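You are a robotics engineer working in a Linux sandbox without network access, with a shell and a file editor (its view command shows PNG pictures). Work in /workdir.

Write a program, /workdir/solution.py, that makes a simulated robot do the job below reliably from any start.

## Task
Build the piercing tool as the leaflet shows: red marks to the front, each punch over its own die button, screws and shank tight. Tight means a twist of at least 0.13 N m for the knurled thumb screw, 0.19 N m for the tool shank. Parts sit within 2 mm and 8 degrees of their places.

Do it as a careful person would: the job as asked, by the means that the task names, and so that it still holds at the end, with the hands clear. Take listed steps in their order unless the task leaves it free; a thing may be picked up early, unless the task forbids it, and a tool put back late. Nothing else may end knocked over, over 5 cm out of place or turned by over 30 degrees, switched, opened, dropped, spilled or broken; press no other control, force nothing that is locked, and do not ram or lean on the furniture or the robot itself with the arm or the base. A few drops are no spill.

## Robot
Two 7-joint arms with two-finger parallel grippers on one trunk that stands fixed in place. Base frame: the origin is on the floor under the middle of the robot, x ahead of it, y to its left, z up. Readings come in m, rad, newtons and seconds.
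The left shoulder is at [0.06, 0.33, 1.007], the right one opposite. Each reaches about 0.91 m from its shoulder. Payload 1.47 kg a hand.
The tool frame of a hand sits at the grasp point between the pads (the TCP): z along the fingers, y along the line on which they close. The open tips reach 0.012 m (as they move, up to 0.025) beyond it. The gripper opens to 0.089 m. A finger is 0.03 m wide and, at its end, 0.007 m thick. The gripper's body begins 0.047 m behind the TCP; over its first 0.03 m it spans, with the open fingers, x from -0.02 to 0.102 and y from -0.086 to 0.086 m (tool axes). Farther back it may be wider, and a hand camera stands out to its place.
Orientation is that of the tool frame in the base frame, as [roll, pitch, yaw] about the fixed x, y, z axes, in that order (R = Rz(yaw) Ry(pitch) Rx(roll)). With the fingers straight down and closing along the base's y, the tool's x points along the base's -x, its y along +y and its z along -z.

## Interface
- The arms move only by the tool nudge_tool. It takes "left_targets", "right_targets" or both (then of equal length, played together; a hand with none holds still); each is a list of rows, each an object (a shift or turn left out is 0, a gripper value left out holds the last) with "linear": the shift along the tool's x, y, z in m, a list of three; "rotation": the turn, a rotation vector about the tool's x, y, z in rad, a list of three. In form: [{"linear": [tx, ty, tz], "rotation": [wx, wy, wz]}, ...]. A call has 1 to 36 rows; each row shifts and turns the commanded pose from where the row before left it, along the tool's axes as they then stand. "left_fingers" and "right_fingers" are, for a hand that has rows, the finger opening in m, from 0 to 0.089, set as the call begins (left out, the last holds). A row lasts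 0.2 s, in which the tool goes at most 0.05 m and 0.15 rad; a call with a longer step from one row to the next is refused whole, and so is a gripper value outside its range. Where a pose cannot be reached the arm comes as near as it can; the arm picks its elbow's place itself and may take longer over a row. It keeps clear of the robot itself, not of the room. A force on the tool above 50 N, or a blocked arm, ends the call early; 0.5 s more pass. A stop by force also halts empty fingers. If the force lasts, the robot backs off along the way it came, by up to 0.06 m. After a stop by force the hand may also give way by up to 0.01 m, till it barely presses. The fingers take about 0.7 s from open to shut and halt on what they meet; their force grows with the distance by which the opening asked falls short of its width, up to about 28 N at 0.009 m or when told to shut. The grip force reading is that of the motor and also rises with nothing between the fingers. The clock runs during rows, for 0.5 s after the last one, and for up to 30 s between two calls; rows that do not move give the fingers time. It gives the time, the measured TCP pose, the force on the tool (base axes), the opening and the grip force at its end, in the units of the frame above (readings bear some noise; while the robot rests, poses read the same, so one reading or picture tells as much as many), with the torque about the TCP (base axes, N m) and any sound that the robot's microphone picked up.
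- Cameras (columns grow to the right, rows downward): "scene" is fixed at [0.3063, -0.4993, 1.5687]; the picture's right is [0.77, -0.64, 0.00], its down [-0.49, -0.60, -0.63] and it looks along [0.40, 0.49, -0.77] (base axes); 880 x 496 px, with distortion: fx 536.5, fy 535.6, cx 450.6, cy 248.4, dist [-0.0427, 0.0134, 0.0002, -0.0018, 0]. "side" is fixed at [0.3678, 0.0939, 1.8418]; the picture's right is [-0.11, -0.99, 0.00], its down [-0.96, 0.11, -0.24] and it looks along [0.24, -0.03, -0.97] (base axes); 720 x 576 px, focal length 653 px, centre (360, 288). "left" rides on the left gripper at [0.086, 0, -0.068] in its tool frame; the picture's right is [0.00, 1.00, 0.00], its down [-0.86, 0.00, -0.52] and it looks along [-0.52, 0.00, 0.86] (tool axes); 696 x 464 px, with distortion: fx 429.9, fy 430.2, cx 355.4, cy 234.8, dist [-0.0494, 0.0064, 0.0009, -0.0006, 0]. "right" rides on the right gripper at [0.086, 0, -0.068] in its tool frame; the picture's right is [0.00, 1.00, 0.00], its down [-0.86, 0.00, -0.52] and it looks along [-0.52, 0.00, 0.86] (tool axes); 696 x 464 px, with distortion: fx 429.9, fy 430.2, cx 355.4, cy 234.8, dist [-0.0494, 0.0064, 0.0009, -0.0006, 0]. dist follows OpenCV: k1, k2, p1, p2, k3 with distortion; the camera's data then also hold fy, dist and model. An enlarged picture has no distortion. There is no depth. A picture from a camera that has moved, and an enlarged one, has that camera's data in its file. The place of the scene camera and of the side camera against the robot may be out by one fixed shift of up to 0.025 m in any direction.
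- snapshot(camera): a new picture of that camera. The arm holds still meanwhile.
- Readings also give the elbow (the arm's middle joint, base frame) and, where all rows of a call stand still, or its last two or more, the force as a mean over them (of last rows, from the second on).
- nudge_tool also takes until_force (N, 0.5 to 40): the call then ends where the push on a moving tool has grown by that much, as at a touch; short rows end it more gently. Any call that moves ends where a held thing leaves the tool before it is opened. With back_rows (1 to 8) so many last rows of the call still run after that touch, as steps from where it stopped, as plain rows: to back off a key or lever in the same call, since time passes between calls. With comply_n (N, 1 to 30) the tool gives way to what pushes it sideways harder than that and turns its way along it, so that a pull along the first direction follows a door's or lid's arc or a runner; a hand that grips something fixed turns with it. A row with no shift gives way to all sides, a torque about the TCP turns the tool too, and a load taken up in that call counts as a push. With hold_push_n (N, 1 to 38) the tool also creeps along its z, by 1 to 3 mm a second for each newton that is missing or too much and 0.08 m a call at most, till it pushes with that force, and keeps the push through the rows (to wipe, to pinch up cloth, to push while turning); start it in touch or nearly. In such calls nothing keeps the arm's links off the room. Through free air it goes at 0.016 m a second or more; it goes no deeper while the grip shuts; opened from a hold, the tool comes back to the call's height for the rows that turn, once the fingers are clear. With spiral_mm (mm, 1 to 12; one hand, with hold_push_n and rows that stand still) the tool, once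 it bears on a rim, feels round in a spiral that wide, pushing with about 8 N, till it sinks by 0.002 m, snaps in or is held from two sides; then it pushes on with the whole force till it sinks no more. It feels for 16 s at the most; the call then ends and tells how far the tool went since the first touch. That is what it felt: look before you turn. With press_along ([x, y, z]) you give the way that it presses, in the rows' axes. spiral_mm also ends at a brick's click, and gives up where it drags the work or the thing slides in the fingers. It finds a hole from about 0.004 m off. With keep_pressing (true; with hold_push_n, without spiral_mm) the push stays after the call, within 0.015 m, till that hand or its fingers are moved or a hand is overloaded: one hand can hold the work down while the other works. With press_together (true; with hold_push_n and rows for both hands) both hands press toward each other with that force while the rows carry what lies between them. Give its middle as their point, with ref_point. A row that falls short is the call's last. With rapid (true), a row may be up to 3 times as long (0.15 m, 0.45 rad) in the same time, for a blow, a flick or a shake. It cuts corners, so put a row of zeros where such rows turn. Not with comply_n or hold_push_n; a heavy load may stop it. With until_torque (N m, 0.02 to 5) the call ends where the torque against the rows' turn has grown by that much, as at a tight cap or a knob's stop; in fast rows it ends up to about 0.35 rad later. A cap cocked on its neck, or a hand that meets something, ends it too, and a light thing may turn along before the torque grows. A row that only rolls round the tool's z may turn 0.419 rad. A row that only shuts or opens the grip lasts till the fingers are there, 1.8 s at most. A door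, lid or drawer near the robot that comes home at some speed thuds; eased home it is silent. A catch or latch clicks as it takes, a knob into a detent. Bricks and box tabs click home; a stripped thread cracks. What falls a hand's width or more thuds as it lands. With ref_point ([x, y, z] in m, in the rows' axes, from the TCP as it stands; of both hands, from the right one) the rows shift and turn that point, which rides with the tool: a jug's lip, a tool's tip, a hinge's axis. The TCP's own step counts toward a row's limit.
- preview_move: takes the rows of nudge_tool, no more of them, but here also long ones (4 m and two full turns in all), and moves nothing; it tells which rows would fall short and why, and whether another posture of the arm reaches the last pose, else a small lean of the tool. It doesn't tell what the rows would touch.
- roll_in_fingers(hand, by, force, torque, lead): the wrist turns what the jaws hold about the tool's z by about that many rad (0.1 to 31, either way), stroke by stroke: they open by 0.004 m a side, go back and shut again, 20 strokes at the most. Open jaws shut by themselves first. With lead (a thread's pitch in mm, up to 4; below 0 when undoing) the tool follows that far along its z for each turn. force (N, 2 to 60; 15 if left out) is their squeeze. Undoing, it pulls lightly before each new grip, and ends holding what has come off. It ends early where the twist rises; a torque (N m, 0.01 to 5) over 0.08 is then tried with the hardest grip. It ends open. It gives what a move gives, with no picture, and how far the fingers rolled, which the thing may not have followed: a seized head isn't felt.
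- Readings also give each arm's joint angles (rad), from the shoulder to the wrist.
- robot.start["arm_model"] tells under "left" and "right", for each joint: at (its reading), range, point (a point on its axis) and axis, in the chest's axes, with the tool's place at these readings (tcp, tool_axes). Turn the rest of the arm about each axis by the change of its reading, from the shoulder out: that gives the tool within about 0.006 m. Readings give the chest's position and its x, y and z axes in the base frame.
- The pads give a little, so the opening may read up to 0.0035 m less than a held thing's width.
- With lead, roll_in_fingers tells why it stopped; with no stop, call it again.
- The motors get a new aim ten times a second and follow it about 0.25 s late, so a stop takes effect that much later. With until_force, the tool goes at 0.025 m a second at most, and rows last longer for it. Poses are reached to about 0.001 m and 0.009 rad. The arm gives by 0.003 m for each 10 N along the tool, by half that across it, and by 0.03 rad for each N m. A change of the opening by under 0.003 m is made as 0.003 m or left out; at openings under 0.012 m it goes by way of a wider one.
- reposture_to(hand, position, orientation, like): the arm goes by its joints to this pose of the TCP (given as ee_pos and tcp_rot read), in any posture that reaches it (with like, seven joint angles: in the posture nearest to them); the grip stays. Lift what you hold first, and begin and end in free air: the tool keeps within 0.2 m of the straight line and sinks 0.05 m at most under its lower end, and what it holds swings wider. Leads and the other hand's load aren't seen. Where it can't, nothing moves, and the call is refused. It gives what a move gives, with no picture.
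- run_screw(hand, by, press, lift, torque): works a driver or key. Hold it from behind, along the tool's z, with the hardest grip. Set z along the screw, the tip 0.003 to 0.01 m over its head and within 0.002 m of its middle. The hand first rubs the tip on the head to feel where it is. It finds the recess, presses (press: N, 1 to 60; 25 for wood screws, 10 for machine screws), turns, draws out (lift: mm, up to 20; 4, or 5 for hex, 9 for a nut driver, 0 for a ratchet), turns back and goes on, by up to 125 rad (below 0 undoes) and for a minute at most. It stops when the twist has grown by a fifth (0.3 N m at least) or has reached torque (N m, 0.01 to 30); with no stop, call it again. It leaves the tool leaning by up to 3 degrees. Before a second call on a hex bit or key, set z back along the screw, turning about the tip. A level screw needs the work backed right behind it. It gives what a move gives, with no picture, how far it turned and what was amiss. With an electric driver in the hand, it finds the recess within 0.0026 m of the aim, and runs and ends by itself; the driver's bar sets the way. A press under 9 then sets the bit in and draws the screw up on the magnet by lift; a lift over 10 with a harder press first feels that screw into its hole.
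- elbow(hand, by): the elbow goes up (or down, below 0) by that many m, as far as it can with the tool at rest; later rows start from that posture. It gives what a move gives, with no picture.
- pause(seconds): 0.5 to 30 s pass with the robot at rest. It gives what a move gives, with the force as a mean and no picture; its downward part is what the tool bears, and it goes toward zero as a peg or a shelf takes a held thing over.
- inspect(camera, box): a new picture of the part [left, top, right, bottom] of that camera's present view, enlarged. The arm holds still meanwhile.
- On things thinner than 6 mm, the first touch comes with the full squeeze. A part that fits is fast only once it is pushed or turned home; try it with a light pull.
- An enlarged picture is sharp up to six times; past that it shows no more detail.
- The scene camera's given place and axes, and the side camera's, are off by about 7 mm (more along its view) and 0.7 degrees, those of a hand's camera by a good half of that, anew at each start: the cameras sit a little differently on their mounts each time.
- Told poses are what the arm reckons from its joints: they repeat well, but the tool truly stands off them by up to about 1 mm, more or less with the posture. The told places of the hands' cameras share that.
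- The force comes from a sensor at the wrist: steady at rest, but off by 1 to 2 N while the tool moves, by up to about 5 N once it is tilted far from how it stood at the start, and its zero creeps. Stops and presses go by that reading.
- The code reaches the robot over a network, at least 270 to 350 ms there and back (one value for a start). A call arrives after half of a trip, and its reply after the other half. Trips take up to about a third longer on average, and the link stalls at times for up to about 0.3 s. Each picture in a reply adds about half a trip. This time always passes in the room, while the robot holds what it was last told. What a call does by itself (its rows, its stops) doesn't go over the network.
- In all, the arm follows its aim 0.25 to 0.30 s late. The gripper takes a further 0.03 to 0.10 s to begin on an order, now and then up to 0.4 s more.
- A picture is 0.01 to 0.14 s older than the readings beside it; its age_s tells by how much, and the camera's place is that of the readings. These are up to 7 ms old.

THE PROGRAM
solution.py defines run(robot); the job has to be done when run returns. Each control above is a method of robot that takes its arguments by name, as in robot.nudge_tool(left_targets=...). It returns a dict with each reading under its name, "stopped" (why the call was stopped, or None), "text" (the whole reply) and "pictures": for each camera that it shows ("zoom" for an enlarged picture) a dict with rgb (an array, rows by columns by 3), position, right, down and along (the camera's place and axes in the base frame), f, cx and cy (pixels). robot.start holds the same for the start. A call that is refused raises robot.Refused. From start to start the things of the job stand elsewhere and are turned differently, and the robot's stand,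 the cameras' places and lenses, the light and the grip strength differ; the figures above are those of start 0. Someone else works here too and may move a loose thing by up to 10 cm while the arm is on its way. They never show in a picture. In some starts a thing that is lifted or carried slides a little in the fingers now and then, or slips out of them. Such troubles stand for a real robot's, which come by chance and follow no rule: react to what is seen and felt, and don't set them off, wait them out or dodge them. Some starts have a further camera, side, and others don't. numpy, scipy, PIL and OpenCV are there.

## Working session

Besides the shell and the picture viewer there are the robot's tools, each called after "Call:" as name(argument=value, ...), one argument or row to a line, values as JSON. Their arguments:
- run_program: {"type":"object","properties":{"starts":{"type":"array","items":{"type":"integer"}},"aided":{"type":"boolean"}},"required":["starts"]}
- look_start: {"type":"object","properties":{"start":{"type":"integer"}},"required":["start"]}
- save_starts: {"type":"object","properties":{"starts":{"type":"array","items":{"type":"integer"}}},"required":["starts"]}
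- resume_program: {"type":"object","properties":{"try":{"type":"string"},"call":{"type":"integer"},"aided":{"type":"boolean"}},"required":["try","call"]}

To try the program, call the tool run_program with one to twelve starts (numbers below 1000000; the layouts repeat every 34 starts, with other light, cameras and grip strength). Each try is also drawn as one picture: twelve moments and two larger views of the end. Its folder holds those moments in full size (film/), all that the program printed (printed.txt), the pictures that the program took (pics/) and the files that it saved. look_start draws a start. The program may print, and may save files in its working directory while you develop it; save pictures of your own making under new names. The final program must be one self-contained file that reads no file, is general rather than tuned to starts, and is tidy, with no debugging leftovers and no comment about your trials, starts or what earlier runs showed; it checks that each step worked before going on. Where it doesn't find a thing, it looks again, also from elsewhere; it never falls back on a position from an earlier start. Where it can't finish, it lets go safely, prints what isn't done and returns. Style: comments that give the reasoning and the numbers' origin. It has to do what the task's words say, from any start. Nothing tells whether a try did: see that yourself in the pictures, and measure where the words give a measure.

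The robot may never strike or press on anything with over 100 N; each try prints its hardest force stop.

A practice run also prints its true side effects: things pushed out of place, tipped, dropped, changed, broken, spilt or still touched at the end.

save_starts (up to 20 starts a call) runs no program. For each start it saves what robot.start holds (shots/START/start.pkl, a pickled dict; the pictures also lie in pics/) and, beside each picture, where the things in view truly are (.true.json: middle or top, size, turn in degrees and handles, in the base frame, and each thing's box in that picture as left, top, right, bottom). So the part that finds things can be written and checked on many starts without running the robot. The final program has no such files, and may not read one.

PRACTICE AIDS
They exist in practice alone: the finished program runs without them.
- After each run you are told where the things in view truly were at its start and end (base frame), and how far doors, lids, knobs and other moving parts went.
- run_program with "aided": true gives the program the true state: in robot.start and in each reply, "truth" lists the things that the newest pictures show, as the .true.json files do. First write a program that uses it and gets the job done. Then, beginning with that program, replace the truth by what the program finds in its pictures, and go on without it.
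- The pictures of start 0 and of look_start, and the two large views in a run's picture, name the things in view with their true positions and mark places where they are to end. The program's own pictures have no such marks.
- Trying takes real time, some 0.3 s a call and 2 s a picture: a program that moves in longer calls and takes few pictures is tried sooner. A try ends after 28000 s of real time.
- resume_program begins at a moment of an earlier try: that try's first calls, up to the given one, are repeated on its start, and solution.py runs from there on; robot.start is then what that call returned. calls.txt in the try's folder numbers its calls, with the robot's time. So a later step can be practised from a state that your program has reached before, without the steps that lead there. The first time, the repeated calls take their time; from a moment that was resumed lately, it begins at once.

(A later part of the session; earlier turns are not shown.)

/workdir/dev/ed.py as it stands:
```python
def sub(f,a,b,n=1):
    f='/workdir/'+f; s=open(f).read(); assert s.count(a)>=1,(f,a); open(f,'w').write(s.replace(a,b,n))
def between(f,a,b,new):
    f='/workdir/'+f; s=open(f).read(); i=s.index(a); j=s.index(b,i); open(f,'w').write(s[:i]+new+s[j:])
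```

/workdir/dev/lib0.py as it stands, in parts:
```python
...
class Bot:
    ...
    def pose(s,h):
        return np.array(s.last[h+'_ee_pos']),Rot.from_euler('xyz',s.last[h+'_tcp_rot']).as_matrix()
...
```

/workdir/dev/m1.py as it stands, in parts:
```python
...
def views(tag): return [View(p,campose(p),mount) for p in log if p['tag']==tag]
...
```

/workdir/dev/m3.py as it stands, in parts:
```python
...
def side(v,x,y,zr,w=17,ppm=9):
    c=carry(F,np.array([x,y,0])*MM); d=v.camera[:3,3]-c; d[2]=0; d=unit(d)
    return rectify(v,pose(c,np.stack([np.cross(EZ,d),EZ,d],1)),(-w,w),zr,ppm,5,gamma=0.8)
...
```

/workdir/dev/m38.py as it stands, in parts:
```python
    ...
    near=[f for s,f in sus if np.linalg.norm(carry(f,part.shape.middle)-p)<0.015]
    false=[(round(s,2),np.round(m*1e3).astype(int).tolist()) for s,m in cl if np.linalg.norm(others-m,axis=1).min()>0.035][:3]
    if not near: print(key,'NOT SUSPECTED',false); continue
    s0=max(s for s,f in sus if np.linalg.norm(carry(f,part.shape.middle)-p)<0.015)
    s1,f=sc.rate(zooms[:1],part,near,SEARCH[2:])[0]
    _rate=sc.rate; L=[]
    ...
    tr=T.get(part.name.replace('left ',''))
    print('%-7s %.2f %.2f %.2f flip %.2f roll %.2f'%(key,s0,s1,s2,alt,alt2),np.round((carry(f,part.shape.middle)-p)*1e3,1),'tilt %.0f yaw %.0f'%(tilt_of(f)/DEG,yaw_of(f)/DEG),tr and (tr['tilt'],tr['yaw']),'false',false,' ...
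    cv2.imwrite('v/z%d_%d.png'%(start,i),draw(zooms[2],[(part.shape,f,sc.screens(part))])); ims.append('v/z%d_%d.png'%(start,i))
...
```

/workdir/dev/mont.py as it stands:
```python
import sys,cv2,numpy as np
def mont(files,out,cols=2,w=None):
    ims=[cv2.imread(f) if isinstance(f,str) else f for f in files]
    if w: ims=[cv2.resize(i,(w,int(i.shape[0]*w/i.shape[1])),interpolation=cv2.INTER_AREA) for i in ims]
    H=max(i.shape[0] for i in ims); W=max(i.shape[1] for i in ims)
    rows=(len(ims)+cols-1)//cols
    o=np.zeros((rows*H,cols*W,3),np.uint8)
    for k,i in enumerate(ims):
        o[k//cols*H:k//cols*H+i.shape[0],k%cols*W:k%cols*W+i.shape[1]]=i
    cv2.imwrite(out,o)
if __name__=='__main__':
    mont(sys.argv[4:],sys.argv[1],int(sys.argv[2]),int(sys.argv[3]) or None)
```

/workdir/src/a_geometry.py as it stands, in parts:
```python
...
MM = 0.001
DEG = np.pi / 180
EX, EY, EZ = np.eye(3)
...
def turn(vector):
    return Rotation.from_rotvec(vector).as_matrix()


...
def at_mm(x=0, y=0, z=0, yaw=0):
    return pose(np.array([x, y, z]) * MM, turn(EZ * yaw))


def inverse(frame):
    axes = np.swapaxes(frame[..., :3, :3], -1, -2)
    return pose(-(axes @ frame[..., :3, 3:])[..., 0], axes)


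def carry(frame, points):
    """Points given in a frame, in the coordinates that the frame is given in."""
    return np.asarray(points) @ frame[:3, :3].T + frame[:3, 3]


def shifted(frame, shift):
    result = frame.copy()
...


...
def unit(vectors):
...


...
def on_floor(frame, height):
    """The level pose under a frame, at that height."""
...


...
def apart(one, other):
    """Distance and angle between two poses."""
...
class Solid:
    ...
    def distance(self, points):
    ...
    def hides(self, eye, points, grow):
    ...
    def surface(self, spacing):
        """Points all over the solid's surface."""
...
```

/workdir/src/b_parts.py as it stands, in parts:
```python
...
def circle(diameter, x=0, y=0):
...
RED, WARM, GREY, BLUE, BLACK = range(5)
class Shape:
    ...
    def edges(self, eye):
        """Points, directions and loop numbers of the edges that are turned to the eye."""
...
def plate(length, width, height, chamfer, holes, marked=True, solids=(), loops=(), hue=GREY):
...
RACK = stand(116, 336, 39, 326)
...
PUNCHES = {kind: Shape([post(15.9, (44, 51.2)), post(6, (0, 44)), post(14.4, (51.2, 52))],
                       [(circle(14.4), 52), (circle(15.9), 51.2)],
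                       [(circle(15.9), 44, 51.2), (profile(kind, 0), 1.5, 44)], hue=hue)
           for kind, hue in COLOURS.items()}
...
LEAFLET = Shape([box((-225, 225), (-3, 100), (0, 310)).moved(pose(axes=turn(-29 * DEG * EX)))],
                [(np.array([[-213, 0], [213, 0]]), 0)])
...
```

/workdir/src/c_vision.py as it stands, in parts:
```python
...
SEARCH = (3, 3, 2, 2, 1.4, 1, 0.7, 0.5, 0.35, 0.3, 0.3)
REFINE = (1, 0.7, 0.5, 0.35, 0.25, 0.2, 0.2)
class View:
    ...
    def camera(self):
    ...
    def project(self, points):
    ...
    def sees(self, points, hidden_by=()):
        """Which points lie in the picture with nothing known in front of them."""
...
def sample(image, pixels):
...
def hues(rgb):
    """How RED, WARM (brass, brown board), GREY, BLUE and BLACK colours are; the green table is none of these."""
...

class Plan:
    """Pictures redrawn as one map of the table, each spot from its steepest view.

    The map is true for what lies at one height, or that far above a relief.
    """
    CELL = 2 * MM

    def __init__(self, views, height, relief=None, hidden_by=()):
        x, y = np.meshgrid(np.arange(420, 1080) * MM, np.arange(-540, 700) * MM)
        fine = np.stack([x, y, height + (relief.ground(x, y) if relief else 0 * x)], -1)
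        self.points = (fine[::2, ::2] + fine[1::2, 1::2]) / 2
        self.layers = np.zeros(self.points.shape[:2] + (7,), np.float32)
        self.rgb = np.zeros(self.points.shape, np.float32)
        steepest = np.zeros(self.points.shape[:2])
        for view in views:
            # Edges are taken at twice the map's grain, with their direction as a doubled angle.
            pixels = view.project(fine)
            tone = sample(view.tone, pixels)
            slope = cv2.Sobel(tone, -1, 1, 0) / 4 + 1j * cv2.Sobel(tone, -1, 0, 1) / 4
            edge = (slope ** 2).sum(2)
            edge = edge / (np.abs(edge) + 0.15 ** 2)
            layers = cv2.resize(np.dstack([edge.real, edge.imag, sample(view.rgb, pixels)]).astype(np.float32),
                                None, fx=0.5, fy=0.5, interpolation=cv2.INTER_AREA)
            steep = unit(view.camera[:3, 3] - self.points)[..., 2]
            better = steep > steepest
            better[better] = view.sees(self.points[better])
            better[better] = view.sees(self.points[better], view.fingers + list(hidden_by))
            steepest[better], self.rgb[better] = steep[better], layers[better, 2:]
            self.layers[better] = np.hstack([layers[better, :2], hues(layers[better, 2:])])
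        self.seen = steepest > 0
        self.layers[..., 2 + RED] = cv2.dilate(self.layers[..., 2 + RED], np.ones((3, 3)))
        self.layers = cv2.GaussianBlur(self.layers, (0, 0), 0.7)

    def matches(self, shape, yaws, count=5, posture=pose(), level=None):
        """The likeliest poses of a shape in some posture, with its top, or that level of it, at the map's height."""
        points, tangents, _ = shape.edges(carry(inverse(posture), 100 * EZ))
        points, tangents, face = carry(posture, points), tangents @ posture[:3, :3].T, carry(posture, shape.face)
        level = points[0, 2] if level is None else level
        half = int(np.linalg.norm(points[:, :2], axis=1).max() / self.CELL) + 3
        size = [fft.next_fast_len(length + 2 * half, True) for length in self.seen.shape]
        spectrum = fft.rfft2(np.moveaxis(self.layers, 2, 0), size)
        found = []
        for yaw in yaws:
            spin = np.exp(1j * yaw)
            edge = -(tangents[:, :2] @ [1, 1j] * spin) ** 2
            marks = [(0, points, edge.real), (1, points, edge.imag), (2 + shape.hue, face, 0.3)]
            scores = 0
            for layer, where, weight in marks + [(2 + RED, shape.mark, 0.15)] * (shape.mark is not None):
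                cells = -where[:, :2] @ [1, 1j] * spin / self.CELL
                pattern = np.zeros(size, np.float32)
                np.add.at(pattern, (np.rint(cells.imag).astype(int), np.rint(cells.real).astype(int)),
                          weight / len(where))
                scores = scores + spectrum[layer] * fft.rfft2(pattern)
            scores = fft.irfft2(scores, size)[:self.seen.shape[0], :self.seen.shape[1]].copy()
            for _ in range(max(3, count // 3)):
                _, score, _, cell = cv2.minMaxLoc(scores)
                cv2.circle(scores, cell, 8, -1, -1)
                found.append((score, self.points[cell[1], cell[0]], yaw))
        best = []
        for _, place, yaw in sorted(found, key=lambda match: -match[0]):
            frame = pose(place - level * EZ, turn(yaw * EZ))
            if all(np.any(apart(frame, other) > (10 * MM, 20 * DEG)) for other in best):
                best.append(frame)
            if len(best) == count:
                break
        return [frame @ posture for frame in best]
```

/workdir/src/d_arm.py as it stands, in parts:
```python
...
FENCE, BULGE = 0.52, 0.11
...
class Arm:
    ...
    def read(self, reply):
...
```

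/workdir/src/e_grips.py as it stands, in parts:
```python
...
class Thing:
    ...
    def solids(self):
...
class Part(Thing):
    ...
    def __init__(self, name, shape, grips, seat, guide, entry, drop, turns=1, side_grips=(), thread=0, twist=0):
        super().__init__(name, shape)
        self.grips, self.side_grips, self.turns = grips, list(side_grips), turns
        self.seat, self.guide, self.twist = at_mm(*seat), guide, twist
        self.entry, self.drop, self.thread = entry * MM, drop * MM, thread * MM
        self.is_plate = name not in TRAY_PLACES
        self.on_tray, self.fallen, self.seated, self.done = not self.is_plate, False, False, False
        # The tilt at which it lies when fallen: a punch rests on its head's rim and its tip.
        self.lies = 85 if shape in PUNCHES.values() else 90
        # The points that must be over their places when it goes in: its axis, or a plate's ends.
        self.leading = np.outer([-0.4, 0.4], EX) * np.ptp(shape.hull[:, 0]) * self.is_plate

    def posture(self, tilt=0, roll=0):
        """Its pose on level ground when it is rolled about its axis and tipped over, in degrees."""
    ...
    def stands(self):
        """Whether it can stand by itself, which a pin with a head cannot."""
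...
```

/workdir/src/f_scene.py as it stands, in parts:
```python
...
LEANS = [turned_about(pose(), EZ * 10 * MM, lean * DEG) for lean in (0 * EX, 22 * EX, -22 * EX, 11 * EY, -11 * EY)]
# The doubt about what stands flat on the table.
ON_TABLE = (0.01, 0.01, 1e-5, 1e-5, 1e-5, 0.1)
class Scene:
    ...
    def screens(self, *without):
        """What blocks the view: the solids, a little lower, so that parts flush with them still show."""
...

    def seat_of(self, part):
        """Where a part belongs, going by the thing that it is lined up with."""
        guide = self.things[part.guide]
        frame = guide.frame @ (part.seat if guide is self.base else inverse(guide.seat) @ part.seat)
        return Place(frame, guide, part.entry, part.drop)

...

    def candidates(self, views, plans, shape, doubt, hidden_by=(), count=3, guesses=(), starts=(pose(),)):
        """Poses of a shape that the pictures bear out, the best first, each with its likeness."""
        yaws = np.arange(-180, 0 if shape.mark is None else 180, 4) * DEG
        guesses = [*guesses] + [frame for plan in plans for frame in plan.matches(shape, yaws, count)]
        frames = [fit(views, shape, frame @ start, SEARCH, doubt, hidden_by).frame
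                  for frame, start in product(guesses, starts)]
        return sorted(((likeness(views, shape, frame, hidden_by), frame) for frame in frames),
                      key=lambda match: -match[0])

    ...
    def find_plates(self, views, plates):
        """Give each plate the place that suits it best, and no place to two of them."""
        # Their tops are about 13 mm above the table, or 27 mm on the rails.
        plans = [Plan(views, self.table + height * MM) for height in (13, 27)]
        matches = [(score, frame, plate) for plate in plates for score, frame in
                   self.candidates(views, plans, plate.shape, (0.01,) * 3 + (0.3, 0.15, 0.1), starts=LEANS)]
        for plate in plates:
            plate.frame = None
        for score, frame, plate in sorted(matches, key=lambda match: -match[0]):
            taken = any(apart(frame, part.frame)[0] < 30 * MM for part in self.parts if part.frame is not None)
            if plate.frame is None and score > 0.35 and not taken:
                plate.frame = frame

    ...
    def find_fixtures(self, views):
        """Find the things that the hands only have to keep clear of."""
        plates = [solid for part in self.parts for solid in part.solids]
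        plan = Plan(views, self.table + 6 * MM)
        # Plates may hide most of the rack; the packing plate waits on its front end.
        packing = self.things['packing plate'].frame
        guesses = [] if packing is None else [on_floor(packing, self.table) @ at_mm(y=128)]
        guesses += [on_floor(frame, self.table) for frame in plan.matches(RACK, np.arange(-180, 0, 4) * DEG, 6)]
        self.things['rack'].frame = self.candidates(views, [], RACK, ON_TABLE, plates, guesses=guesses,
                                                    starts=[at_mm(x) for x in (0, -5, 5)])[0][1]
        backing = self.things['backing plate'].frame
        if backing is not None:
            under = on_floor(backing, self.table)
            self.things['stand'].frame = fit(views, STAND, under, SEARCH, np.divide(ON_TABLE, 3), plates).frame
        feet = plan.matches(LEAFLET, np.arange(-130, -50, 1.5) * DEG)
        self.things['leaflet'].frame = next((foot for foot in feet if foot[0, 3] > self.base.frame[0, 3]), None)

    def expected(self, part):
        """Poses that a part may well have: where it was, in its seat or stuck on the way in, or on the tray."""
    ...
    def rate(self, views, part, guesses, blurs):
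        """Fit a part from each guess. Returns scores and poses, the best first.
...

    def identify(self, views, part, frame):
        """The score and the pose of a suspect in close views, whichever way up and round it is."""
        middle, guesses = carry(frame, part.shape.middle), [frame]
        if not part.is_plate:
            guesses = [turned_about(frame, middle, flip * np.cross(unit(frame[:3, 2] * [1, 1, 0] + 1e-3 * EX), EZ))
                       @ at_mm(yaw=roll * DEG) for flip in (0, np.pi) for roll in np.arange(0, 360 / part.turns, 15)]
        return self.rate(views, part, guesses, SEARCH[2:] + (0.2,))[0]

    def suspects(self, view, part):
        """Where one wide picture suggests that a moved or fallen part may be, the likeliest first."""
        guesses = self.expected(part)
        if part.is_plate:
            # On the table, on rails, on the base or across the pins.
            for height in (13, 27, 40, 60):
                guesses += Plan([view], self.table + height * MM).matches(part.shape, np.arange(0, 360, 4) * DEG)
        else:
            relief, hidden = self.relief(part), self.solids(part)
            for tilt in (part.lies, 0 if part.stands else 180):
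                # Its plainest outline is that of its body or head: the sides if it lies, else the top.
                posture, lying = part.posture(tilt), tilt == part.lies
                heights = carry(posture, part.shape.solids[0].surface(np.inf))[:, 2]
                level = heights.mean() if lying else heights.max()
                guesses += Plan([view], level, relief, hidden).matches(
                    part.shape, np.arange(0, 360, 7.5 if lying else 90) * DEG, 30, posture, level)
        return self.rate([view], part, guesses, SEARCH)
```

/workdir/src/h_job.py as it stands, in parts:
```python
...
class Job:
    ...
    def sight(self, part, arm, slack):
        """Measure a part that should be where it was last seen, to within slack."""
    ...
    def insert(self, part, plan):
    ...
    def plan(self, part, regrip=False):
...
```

View /workdir/v/a.png

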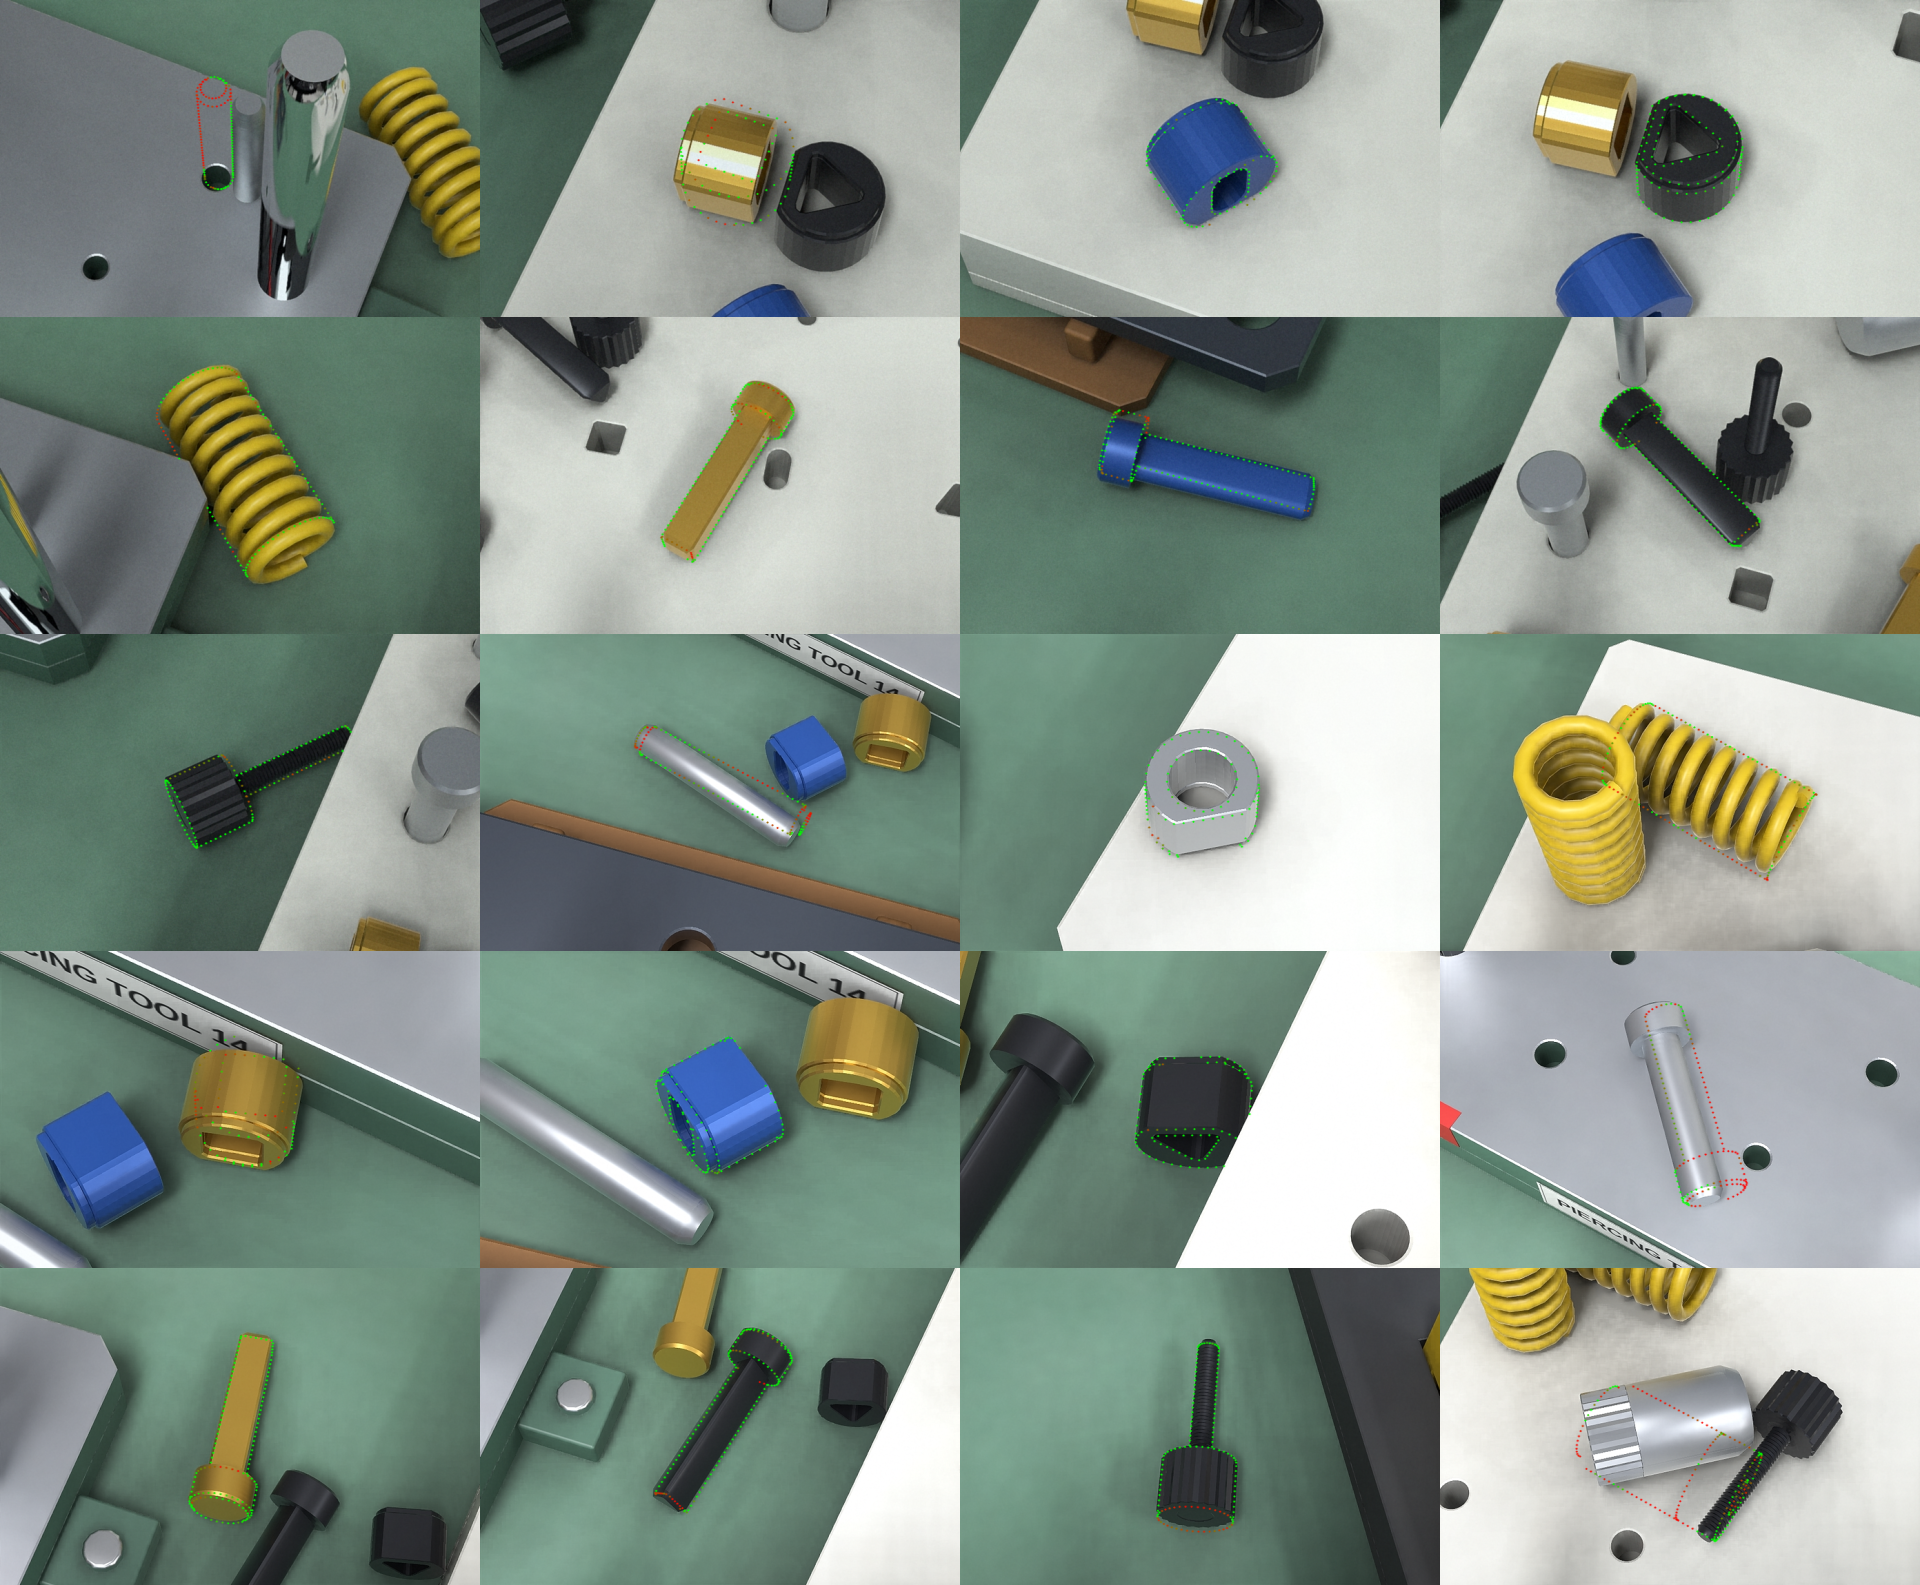

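```bash
cd /workdir; cp -r src dev/src_040; python3 - <<'E'
exec(open('dev/ed.py').read())
f='/workdir/src/c_vision.py'; s=open(f).read(); s=s[:s.index('class Plan:')]
s+='''class Plan:
    """Pictures redrawn as one map of the table, each spot from its steepest view.

    The map is true for what lies at one height, or that far above a relief. around: a
    spot to draw a small, fine map of from one picture, in which slanted sight is allowed for.
    """

    def __init__(self, views, height, relief=None, hidden_by=(), around=None):
        if around is None:
            self.cell, self.sight = 2 * MM, 100 * EZ
            x, y = np.meshgrid(np.arange(420, 1080) * MM, np.arange(-540, 700) * MM)
        else:
            self.cell, self.sight = 0.8 * MM, views[0].camera[:3, 3] - np.r_[around, height]
            x, y = np.meshgrid(*np.add.outer(around, np.arange(-140, 140) * self.cell / 2))
        fine = np.stack([x, y, height + (relief.ground(x, y) if relief else 0 * x)], -1)
        self.points = (fine[::2, ::2] + fine[1::2, 1::2]) / 2
        layers, steepest = np.zeros(self.points.shape[:2] + (7,), np.float32), np.zeros(self.points.shape[:2])
        for view in views:
            # Edges are taken at twice the map's grain, with their direction as a doubled angle.
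            pixels = view.project(fine)
            tone = sample(view.tone, pixels)
            slope = cv2.Sobel(tone, -1, 1, 0) / 4 + 1j * cv2.Sobel(tone, -1, 0, 1) / 4
            edge = (slope ** 2).sum(2)
            edge = edge / (np.abs(edge) + 0.15 ** 2)
            drawn = cv2.resize(np.dstack([edge.real, edge.imag, sample(view.rgb, pixels)]).astype(np.float32),
                               None, fx=0.5, fy=0.5, interpolation=cv2.INTER_AREA)
            steep = unit(view.camera[:3, 3] - self.points)[..., 2]
            better = steep > steepest
            better[better] = view.sees(self.points[better])
            better[better] = view.sees(self.points[better], view.fingers + list(hidden_by))
            steepest[better], layers[better] = steep[better], np.hstack([drawn[better, :2], hues(drawn[better, 2:])])
        layers[..., 2 + RED] = cv2.dilate(layers[..., 2 + RED], np.ones((3, 3)))
        self.size = [fft.next_fast_len(length + 50, True) for length in steepest.shape]
        self.spectra = fft.rfft2(np.moveaxis(cv2.GaussianBlur(layers, (0, 0), 0.7), 2, 0), self.size)

    def scores(self, shape, frame):
        """How well a shape suits each cell of the map, at a pose that is given from that cell."""
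        def on_map(vectors):
            return vectors[:, :2] - vectors[:, 2:] * self.sight[:2] / self.sight[2]

        def cells(points):
            return np.rint(self.size[::-1] / np.array(2) - on_map(carry(frame, points)) / self.cell).astype(np.int32)

        def dots(points, weights):
            pattern = np.zeros(self.size, np.float32)
            np.add.at(pattern, tuple((cells(points)[:, ::-1] % self.size).T), weights / len(points))
            return pattern
        eye = carry(inverse(frame), self.sight)
        points, tangents, _ = shape.edges(eye)
        seen = ~np.any([solid.hides(eye, points, -0.2 * MM) for solid in shape.solids], 0)
        edge = -np.exp(2j * np.angle(on_map(tangents[seen] @ frame[:3, :3].T) @ [1, 1j]))
        patterns = {0: dots(points[seen], edge.real), 1: dots(points[seen], edge.imag)}
        if shape.walls:
            # A small part has its colour all over, and what is round it has not.
            body = np.zeros(self.size, np.uint8)
            for corners, *heights in shape.walls:
                ends = np.vstack([np.insert(corners, 2, z, 1) for z in heights]) * MM
                cv2.fillConvexPoly(body, cv2.convexHull(cells(ends)), 1)
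            ring = cv2.dilate(body, np.ones((3, 3)), iterations=round(4 * MM / self.cell)) - body
            patterns[2 + shape.hue] = np.float32(0.4 * (body / body.sum() - ring / ring.sum()))
        else:
            patterns[2 + shape.hue] = dots(shape.face, 0.3)
        if shape.mark is not None:
            patterns[2 + RED] = dots(shape.mark, 0.15)
        scores = fft.irfft2(sum(self.spectra[layer] * fft.rfft2(patterns[layer]) for layer in patterns), self.size)
        return fft.ifftshift(scores)[:self.points.shape[0], :self.points.shape[1]]


def matches(plans, shape, yaws, count, posture=None):
    """The likeliest poses of a shape on maps of one area. posture: from the map, which else cuts its top."""
    posture = pose(-shape.points[0] * EZ) if posture is None else posture
    found, best = [], []
    for frame in pose(axes=turn(np.outer(yaws * DEG, EZ))) @ posture:
        scores = sum(plan.scores(shape, frame) for plan in plans)
        for _ in range(max(3, count // 3)):
            _, score, _, cell = cv2.minMaxLoc(scores)
            cv2.circle(scores, cell, 8, -9, -1)
            found.append((score, shifted(frame, plans[0].points[cell[1], cell[0]])))
    for _, frame in sorted(found, key=lambda match: -match[0]):
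        if len(best) < count and all(np.any(apart(frame, other) > (5 * plans[0].cell, 20 * DEG)) for other in best):
            best.append(frame)
    return best
'''
s=s.replace("self.size = [fft.next_fast_len(length + 50, True) for length in steepest.shape]","self.size = [2 * fft.next_fast_len(length // 2 + 25, True) for length in steepest.shape]")
open(f,'w').write(s)
f='src/f_scene.py'
sub(f,'''        yaws = np.arange(-180, 0 if shape.mark is None else 180, 4) * DEG
        guesses = [*guesses] + [frame for plan in plans for frame in plan.matches(shape, yaws, count)]''','''        yaws = np.arange(-180, 0 if shape.mark is None else 180, 4)
        guesses = [*guesses] + [frame for plan in plans for frame in matches([plan], shape, yaws, 3)]''')
sub(f,"hidden_by=(), count=3, guesses","hidden_by=(), guesses")
sub(f,"        matches = [(score, frame, plate) for plate","        found = [(score, frame, plate) for plate")
sub(f,"                   self.candidates(views, plans, plate.shape","                 self.candidates(views, plans, plate.shape")
sub(f,"sorted(matches, key","sorted(found, key")
sub(f,'''        guesses += [on_floor(frame, self.table) for frame in plan.matches(RACK, np.arange(-180, 0, 4) * DEG, 6)]
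        self.things['rack'].frame = self.candidates(views, [], RACK, ON_TABLE, plates, guesses=guesses,
                                                    starts=[at_mm(x) for x in (0, -5, 5)])[0][1]''','''        self.things['rack'].frame = self.candidates(views, [plan], RACK, ON_TABLE, plates, guesses,
                                                    [at_mm(x) for x in (0, -5, 5)])[0][1]''')
sub(f,"plan.matches(LEAFLET, np.arange(-130, -50, 1.5) * DEG)","matches([plan], LEAFLET, np.arange(-130, -50, 1.5), 5)")
s=open('/workdir/'+f).read(); s=s[:s.index('    def identify(')]
s+='''    def suspects(self, view, part):
        """Where one wide picture suggests that a moved or fallen part may be, the likeliest first."""
        guesses, relief = [], self.relief(part)
        if part.is_plate:
            # On the table, on rails, on the base or across the pins.
            for height in (13, 27, 40, 60):
                found = matches([Plan([view], self.table + height * MM)], part.shape, np.arange(0, 360, 4), 3)
                guesses += [frame @ lean for frame, lean in product(found, LEANS)]
        else:
            for tilt in (part.lies, 0 if part.stands else 180):
                # Its plainest outline is that of its body or head: the sides if it lies, else the top.
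                posture, lying = part.posture(tilt), tilt == part.lies
                heights = carry(posture, part.shape.solids[0].surface(np.inf))[:, 2]
                level = heights.mean() if lying else heights.max()
                guesses += matches([Plan([view], level, relief, self.solids(part))], part.shape,
                                   np.arange(0, 360, 7.5 if lying else 90), 40, shifted(posture, -EZ * level))
        guesses = [frame for frame in guesses if self.is_on_table(carry(frame, part.shape.middle))]
        return self.rate([view], part, guesses + self.expected(part), SEARCH)

    def identify(self, views, part, suspect):
        """The score and the pose of a part at or near a suspect in close views, however it lies or stands."""
        middle = carry(suspect, part.shape.middle)
        guesses = [suspect] + [frame for frame in self.expected(part) if apart(frame, suspect)[0] < 20 * MM]
        if part.is_plate:
            guesses += [suspect @ lean for lean in LEANS[1:]]
        else:
            ground = carry(suspect, part.shape.skin)[:, 2].min()
            plans = [Plan([view], ground + 8 * MM, None, self.screens(part), middle[:2]) for view in views]
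            for tilt, roll in part.rests:
                yaws = np.arange(0, 360, 6) if tilt % 180 else np.arange(0, 360 / part.turns, 12)
                guesses += matches(plans, part.shape, yaws, 3, shifted(part.posture(tilt, roll), -EZ * 8 * MM))
        return self.rate(views, part, guesses, SEARCH[2:] if part.is_plate else REFINE)[0]
'''
s=s.replace('''    def seat_of(''','''    def is_on_table(self, point):
        """Whether a point is over the table and before the leaflet."""
        ahead, left = point[:2] - self.base.frame[:2, 3]
        leaflet = self.things['leaflet']
        return ahead > -FRONT_EDGE and left < FENCE and all(
            solid.distance(point) > 15 * MM for solid in leaflet.solids)

    def seat_of(''').replace('''# The doubt about what stands flat''','''# The table's front edge is this far before the base's middle.
FRONT_EDGE = 0.225
# The doubt about what stands flat''')
open('/workdir/'+f,'w').write(s)
f='src/e_grips.py'
sub(f,'''        self.lies = 85 if shape in PUNCHES.values() else 90
''','''        self.lies = 85 if shape in PUNCHES.values() else 90
        # The tilts and rolls that it may come to rest at: on either end, or on its side. A punch lies on a flat.
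        rolls = {1: range(0, 360, 30), 2: [0], 4: [0]}.get(turns, [0]) if shape is not PUNCHES['triangular'] else (90, 210, 330)
        self.rests = [(0, 0), (180, 0)] + [(self.lies, roll) for roll in rolls]
''')
E
python3 - <<'E'
exec(open('/workdir/dev/ed.py').read())
between('dev/m38.py',"    s1,f=sc.rate(zooms[:1]","    _rate=","    s1,f=sc.identify(zooms[:1],part,near[0])\n")
sub('dev/m38.py',"[(round(s,2),np.round(m*1e3).astype(int).tolist()) for s,m in cl if np.linalg.norm(others-m,axis=1).min()>0.035][:3]","[(float(round(s,2)),np.round(m*1e3).astype(int).tolist()) for s,m in cl if np.linalg.norm(others-m,axis=1).min()>0.035]")
sub('dev/m38.py',"'false',false,","'rank',sum(s>s0 for s,_ in false),false[:2],")
sub('dev/m38.py',"SUSPECTED',false); continue","SUSPECTED',false[:3]); near=[shifted(part.posture(90),p-carry(part.posture(90),part.shape.middle))]; sus=[(0,near[0])]")
E
export OMP_NUM_THREADS=1; python3 dev/m38.py 35 > v/a.txt & python3 dev/m38.py 41; wait; cat v/a.txt;  python3 dev/mont.py v/a.png 4 480 v/z35_*.png v/z41_*.png
```

```text
dowel   0.57 0.57 0.59 flip 0.59 roll 0.00 [ 0.9  0.7 -1. ] tilt 90 yaw 92 (0, -128.0) rank 1 [(0.58, [730, -18, 785]), (0.53, [670, -153, 787])] 6s
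ro_b    0.55 0.88 0.79 flip 0.72 roll 0.75 [-0.4 -0.1 -0.9] tilt 1 yaw -60 (0, -60.0) rank 1 [(0.64, [648, -277, 769]), (0.47, [774, -173, 771])] 15s
sq_b    0.70 0.88 0.87 flip 0.75 roll 0.85 [ 0.4  0.6 -1.9] tilt 90 yaw 107 (90, 107.0) rank 0 [(0.63, [655, 212, 745]), (0.52, [606, -32, 753])] 13s
ob_b    0.71 0.87 0.84 flip 0.72 roll 0.81 [ 0.7  0.5 -0.5] tilt 90 yaw -120 (90, -120.0) rank 0 [(0.35, [660, 172, 745]), (0.29, [666, 142, 758])] 14s
tr_b    0.74 0.89 0.82 flip 0.74 roll 0.82 [ 0.   0.9 -0.4] tilt 90 yaw 100 (90, 100.0) rank 0 [(0.67, [749, -278, 771]), (0.39, [545, -507, 746])] 15s
ro_p    0.68 0.51 0.58 flip 0.21 roll 0.00 [ 1.4 -0.5 -1.5] tilt 86 yaw 48 (86, -53.0) rank 0 [(0.64, [663, -175, 786]), (0.6, [666, 144, 778])] 6s
sq_p    0.72 0.85 0.80 flip 0.37 roll 0.33 [ 0.4  0.1 -1.2] tilt 85 yaw 179 (85, 97.0) rank 0 [(0.46, [732, 213, 756]), (0.45, [748, 194, 757])] 7s
tr_p    0.65 0.82 0.75 flip 0.42 roll 0.70 [ 0.7  0.3 -1.7] tilt 83 yaw 77 (85, 76.0) rank 0 [(0.55, [654, 228, 777]), (0.54, [666, 144, 778])] 10s
screw   0.76 0.72 0.71 flip 0.46 roll 0.00 [-2.2  0.6 -0.2] tilt 89 yaw 169 None rank 0 [(0.38, [497, -143, 749]), (0.35, [742, -290, 772])] 7s
shank NOT SUSPECTED [(0.48, [681, -63, 774]), (0.42, [578, -8, 776]), (0.35, [585, -35, 776])]
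shank   0.00 0.45 0.48 flip 0.34 roll 0.00 [-2.2  3.9  0. ] tilt 91 yaw -57 None rank 16 [(0.48, [681, -63, 774]), (0.42, [578, -8, 776])] 7s
spring  0.63 0.70 0.82 flip 0.81 roll 0.00 [-20.8  18.6  15. ] tilt 180 yaw 178 (0, -112.0) rank 0 [(0.24, [755, -199, 791]), (0.11, [729, -430, 767])] 7s
dowel   0.51 0.25 0.62 flip 0.33 roll 0.00 [ 1.3 -1.7 -2.3] tilt 0 yaw 0 (0, -53.0) rank 1 [(0.52, [712, -74, 778]), (0.5, [686, 155, 762])] 8s
sq_b    0.70 0.84 0.81 flip 0.74 roll 0.76 [ 0.1 -0.6 -2.1] tilt 90 yaw 5 (90, 1.0) rank 2 [(0.74, [759, -185, 771]), (0.74, [758, -214, 771])] 16s
ob_b    0.82 0.91 0.84 flip 0.74 roll 0.83 [ 1.  -0.8 -2.5] tilt 90 yaw -43 (90, -43.0) rank 0 [(0.38, [759, -185, 771]), (0.38, [754, -205, 771])] 14s
tr_b    0.80 0.89 0.81 flip 0.77 roll 0.74 [ 0.9 -0.5 -1.5] tilt 179 yaw 2 (180, 0.0) rank 0 [(0.46, [550, -512, 747]), (0.37, [759, -185, 771])] 14s
spring  0.25 0.47 0.51 flip 0.50 roll 0.00 [-10.3 -10.9  13.8] tilt 180 yaw 180 (90, -42.0) rank 8 [(0.71, [759, -189, 776]), (0.57, [763, -173, 776])] 9s
sq_p    0.72 0.87 0.77 flip 0.34 roll 0.14 [ 0.8 -1.1 -2. ] tilt 85 yaw -19 (85, 158.0) rank 0 [(0.62, [755, -194, 769]), (0.6, [794, -39, 745])] 6s
ob_p    0.65 0.87 0.80 flip 0.42 roll 0.25 [ 1.6 -1.7 -2.3] tilt 83 yaw 119 (83, -67.0) rank 0 [(0.28, [608, 18, 767]), (0.25, [768, -176, 789])] 7s
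tr_p    0.70 0.81 0.76 flip 0.41 roll 0.74 [ 1.3 -0.8 -2. ] tilt 88 yaw -32 (88, 148.0) rank 0 [(0.47, [549, -511, 765]), (0.46, [593, -508, 745])] 9s
screw   0.35 0.48 0.45 flip 0.42 roll 0.00 [-6.3  6.4 17.4] tilt 180 yaw 180 None rank 2 [(0.53, [497, -140, 748]), (0.38, [549, -502, 765])] 7s
shank NOT SUSPECTED [(0.41, [682, -58, 773]), (0.36, [672, -70, 782]), (0.35, [727, -172, 775])]
shank   0.00 0.50 0.28 flip 0.25 roll 0.00 [41.6 37.8  8.5] tilt 179 yaw 178 None rank 8 [(0.41, [682, -58, 773]), (0.36, [672, -70, 782])] 7s
```

```bash
cd /workdir; ls; ls src dev; wc src/*.py; ls runs | tail -20
```

```text
dev
pics
runs
shots
solution.py
src
start0
v
dev:
build.sh
common.py
dry.py
dryall.sh
e1.py
e10.py
e11.py
e12.py
e13.py
e14.py
e2.py
e3.py
e4.py
e5.py
e6.py
e7.py
e8.py
e9.py
ed.py
h.py
k1.py
kin0.py
layouts.pkl
lib0.py
m1.py
m10.py
m11.py
m12.py
m13.py
m14.py
m15.py
m16.py
m17.py
m18.py
m19.py
m2.py
m20.py
m21.py
m22.py
m23.py
m24.py
m25.py
m26.py
m27.py
m28.py
m29.py
m3.py
m30.py
m31.py
m32.py
m33.py
m34.py
m35.py
m36.py
m37.py
m38.py
m4.py
m5.py
m6.py
m7.py
m8.py
m9.py
mont.py
src_027
src_030
src_040
st.py
state.sh
sum.sh

src:
a_geometry.py
b_parts.py
c_vision.py
d_arm.py
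e_grips.py
f_scene.py
g_plans.py
h_job.py
   224   1064   8714 src/a_geometry.py
   210   1575  11423 src/b_parts.py
   301   2120  15887 src/c_vision.py
   289   1929  15458 src/d_arm.py
   122   1020   7040 src/e_grips.py
   199   1506  11688 src/f_scene.py
   275   2251  17370 src/g_plans.py
   503   3331  27546 src/h_job.py
  2123  14796 115126 total
030_start1
031_start1
032_start1
033_start1
034_start1
035_start4
036_start0
036_start9
037_start10
037_start11
037_start15
037_start5
037_start6
037_start7
037_start8
037_start9
038_start35
038_start41
039_start35
040_start41
```

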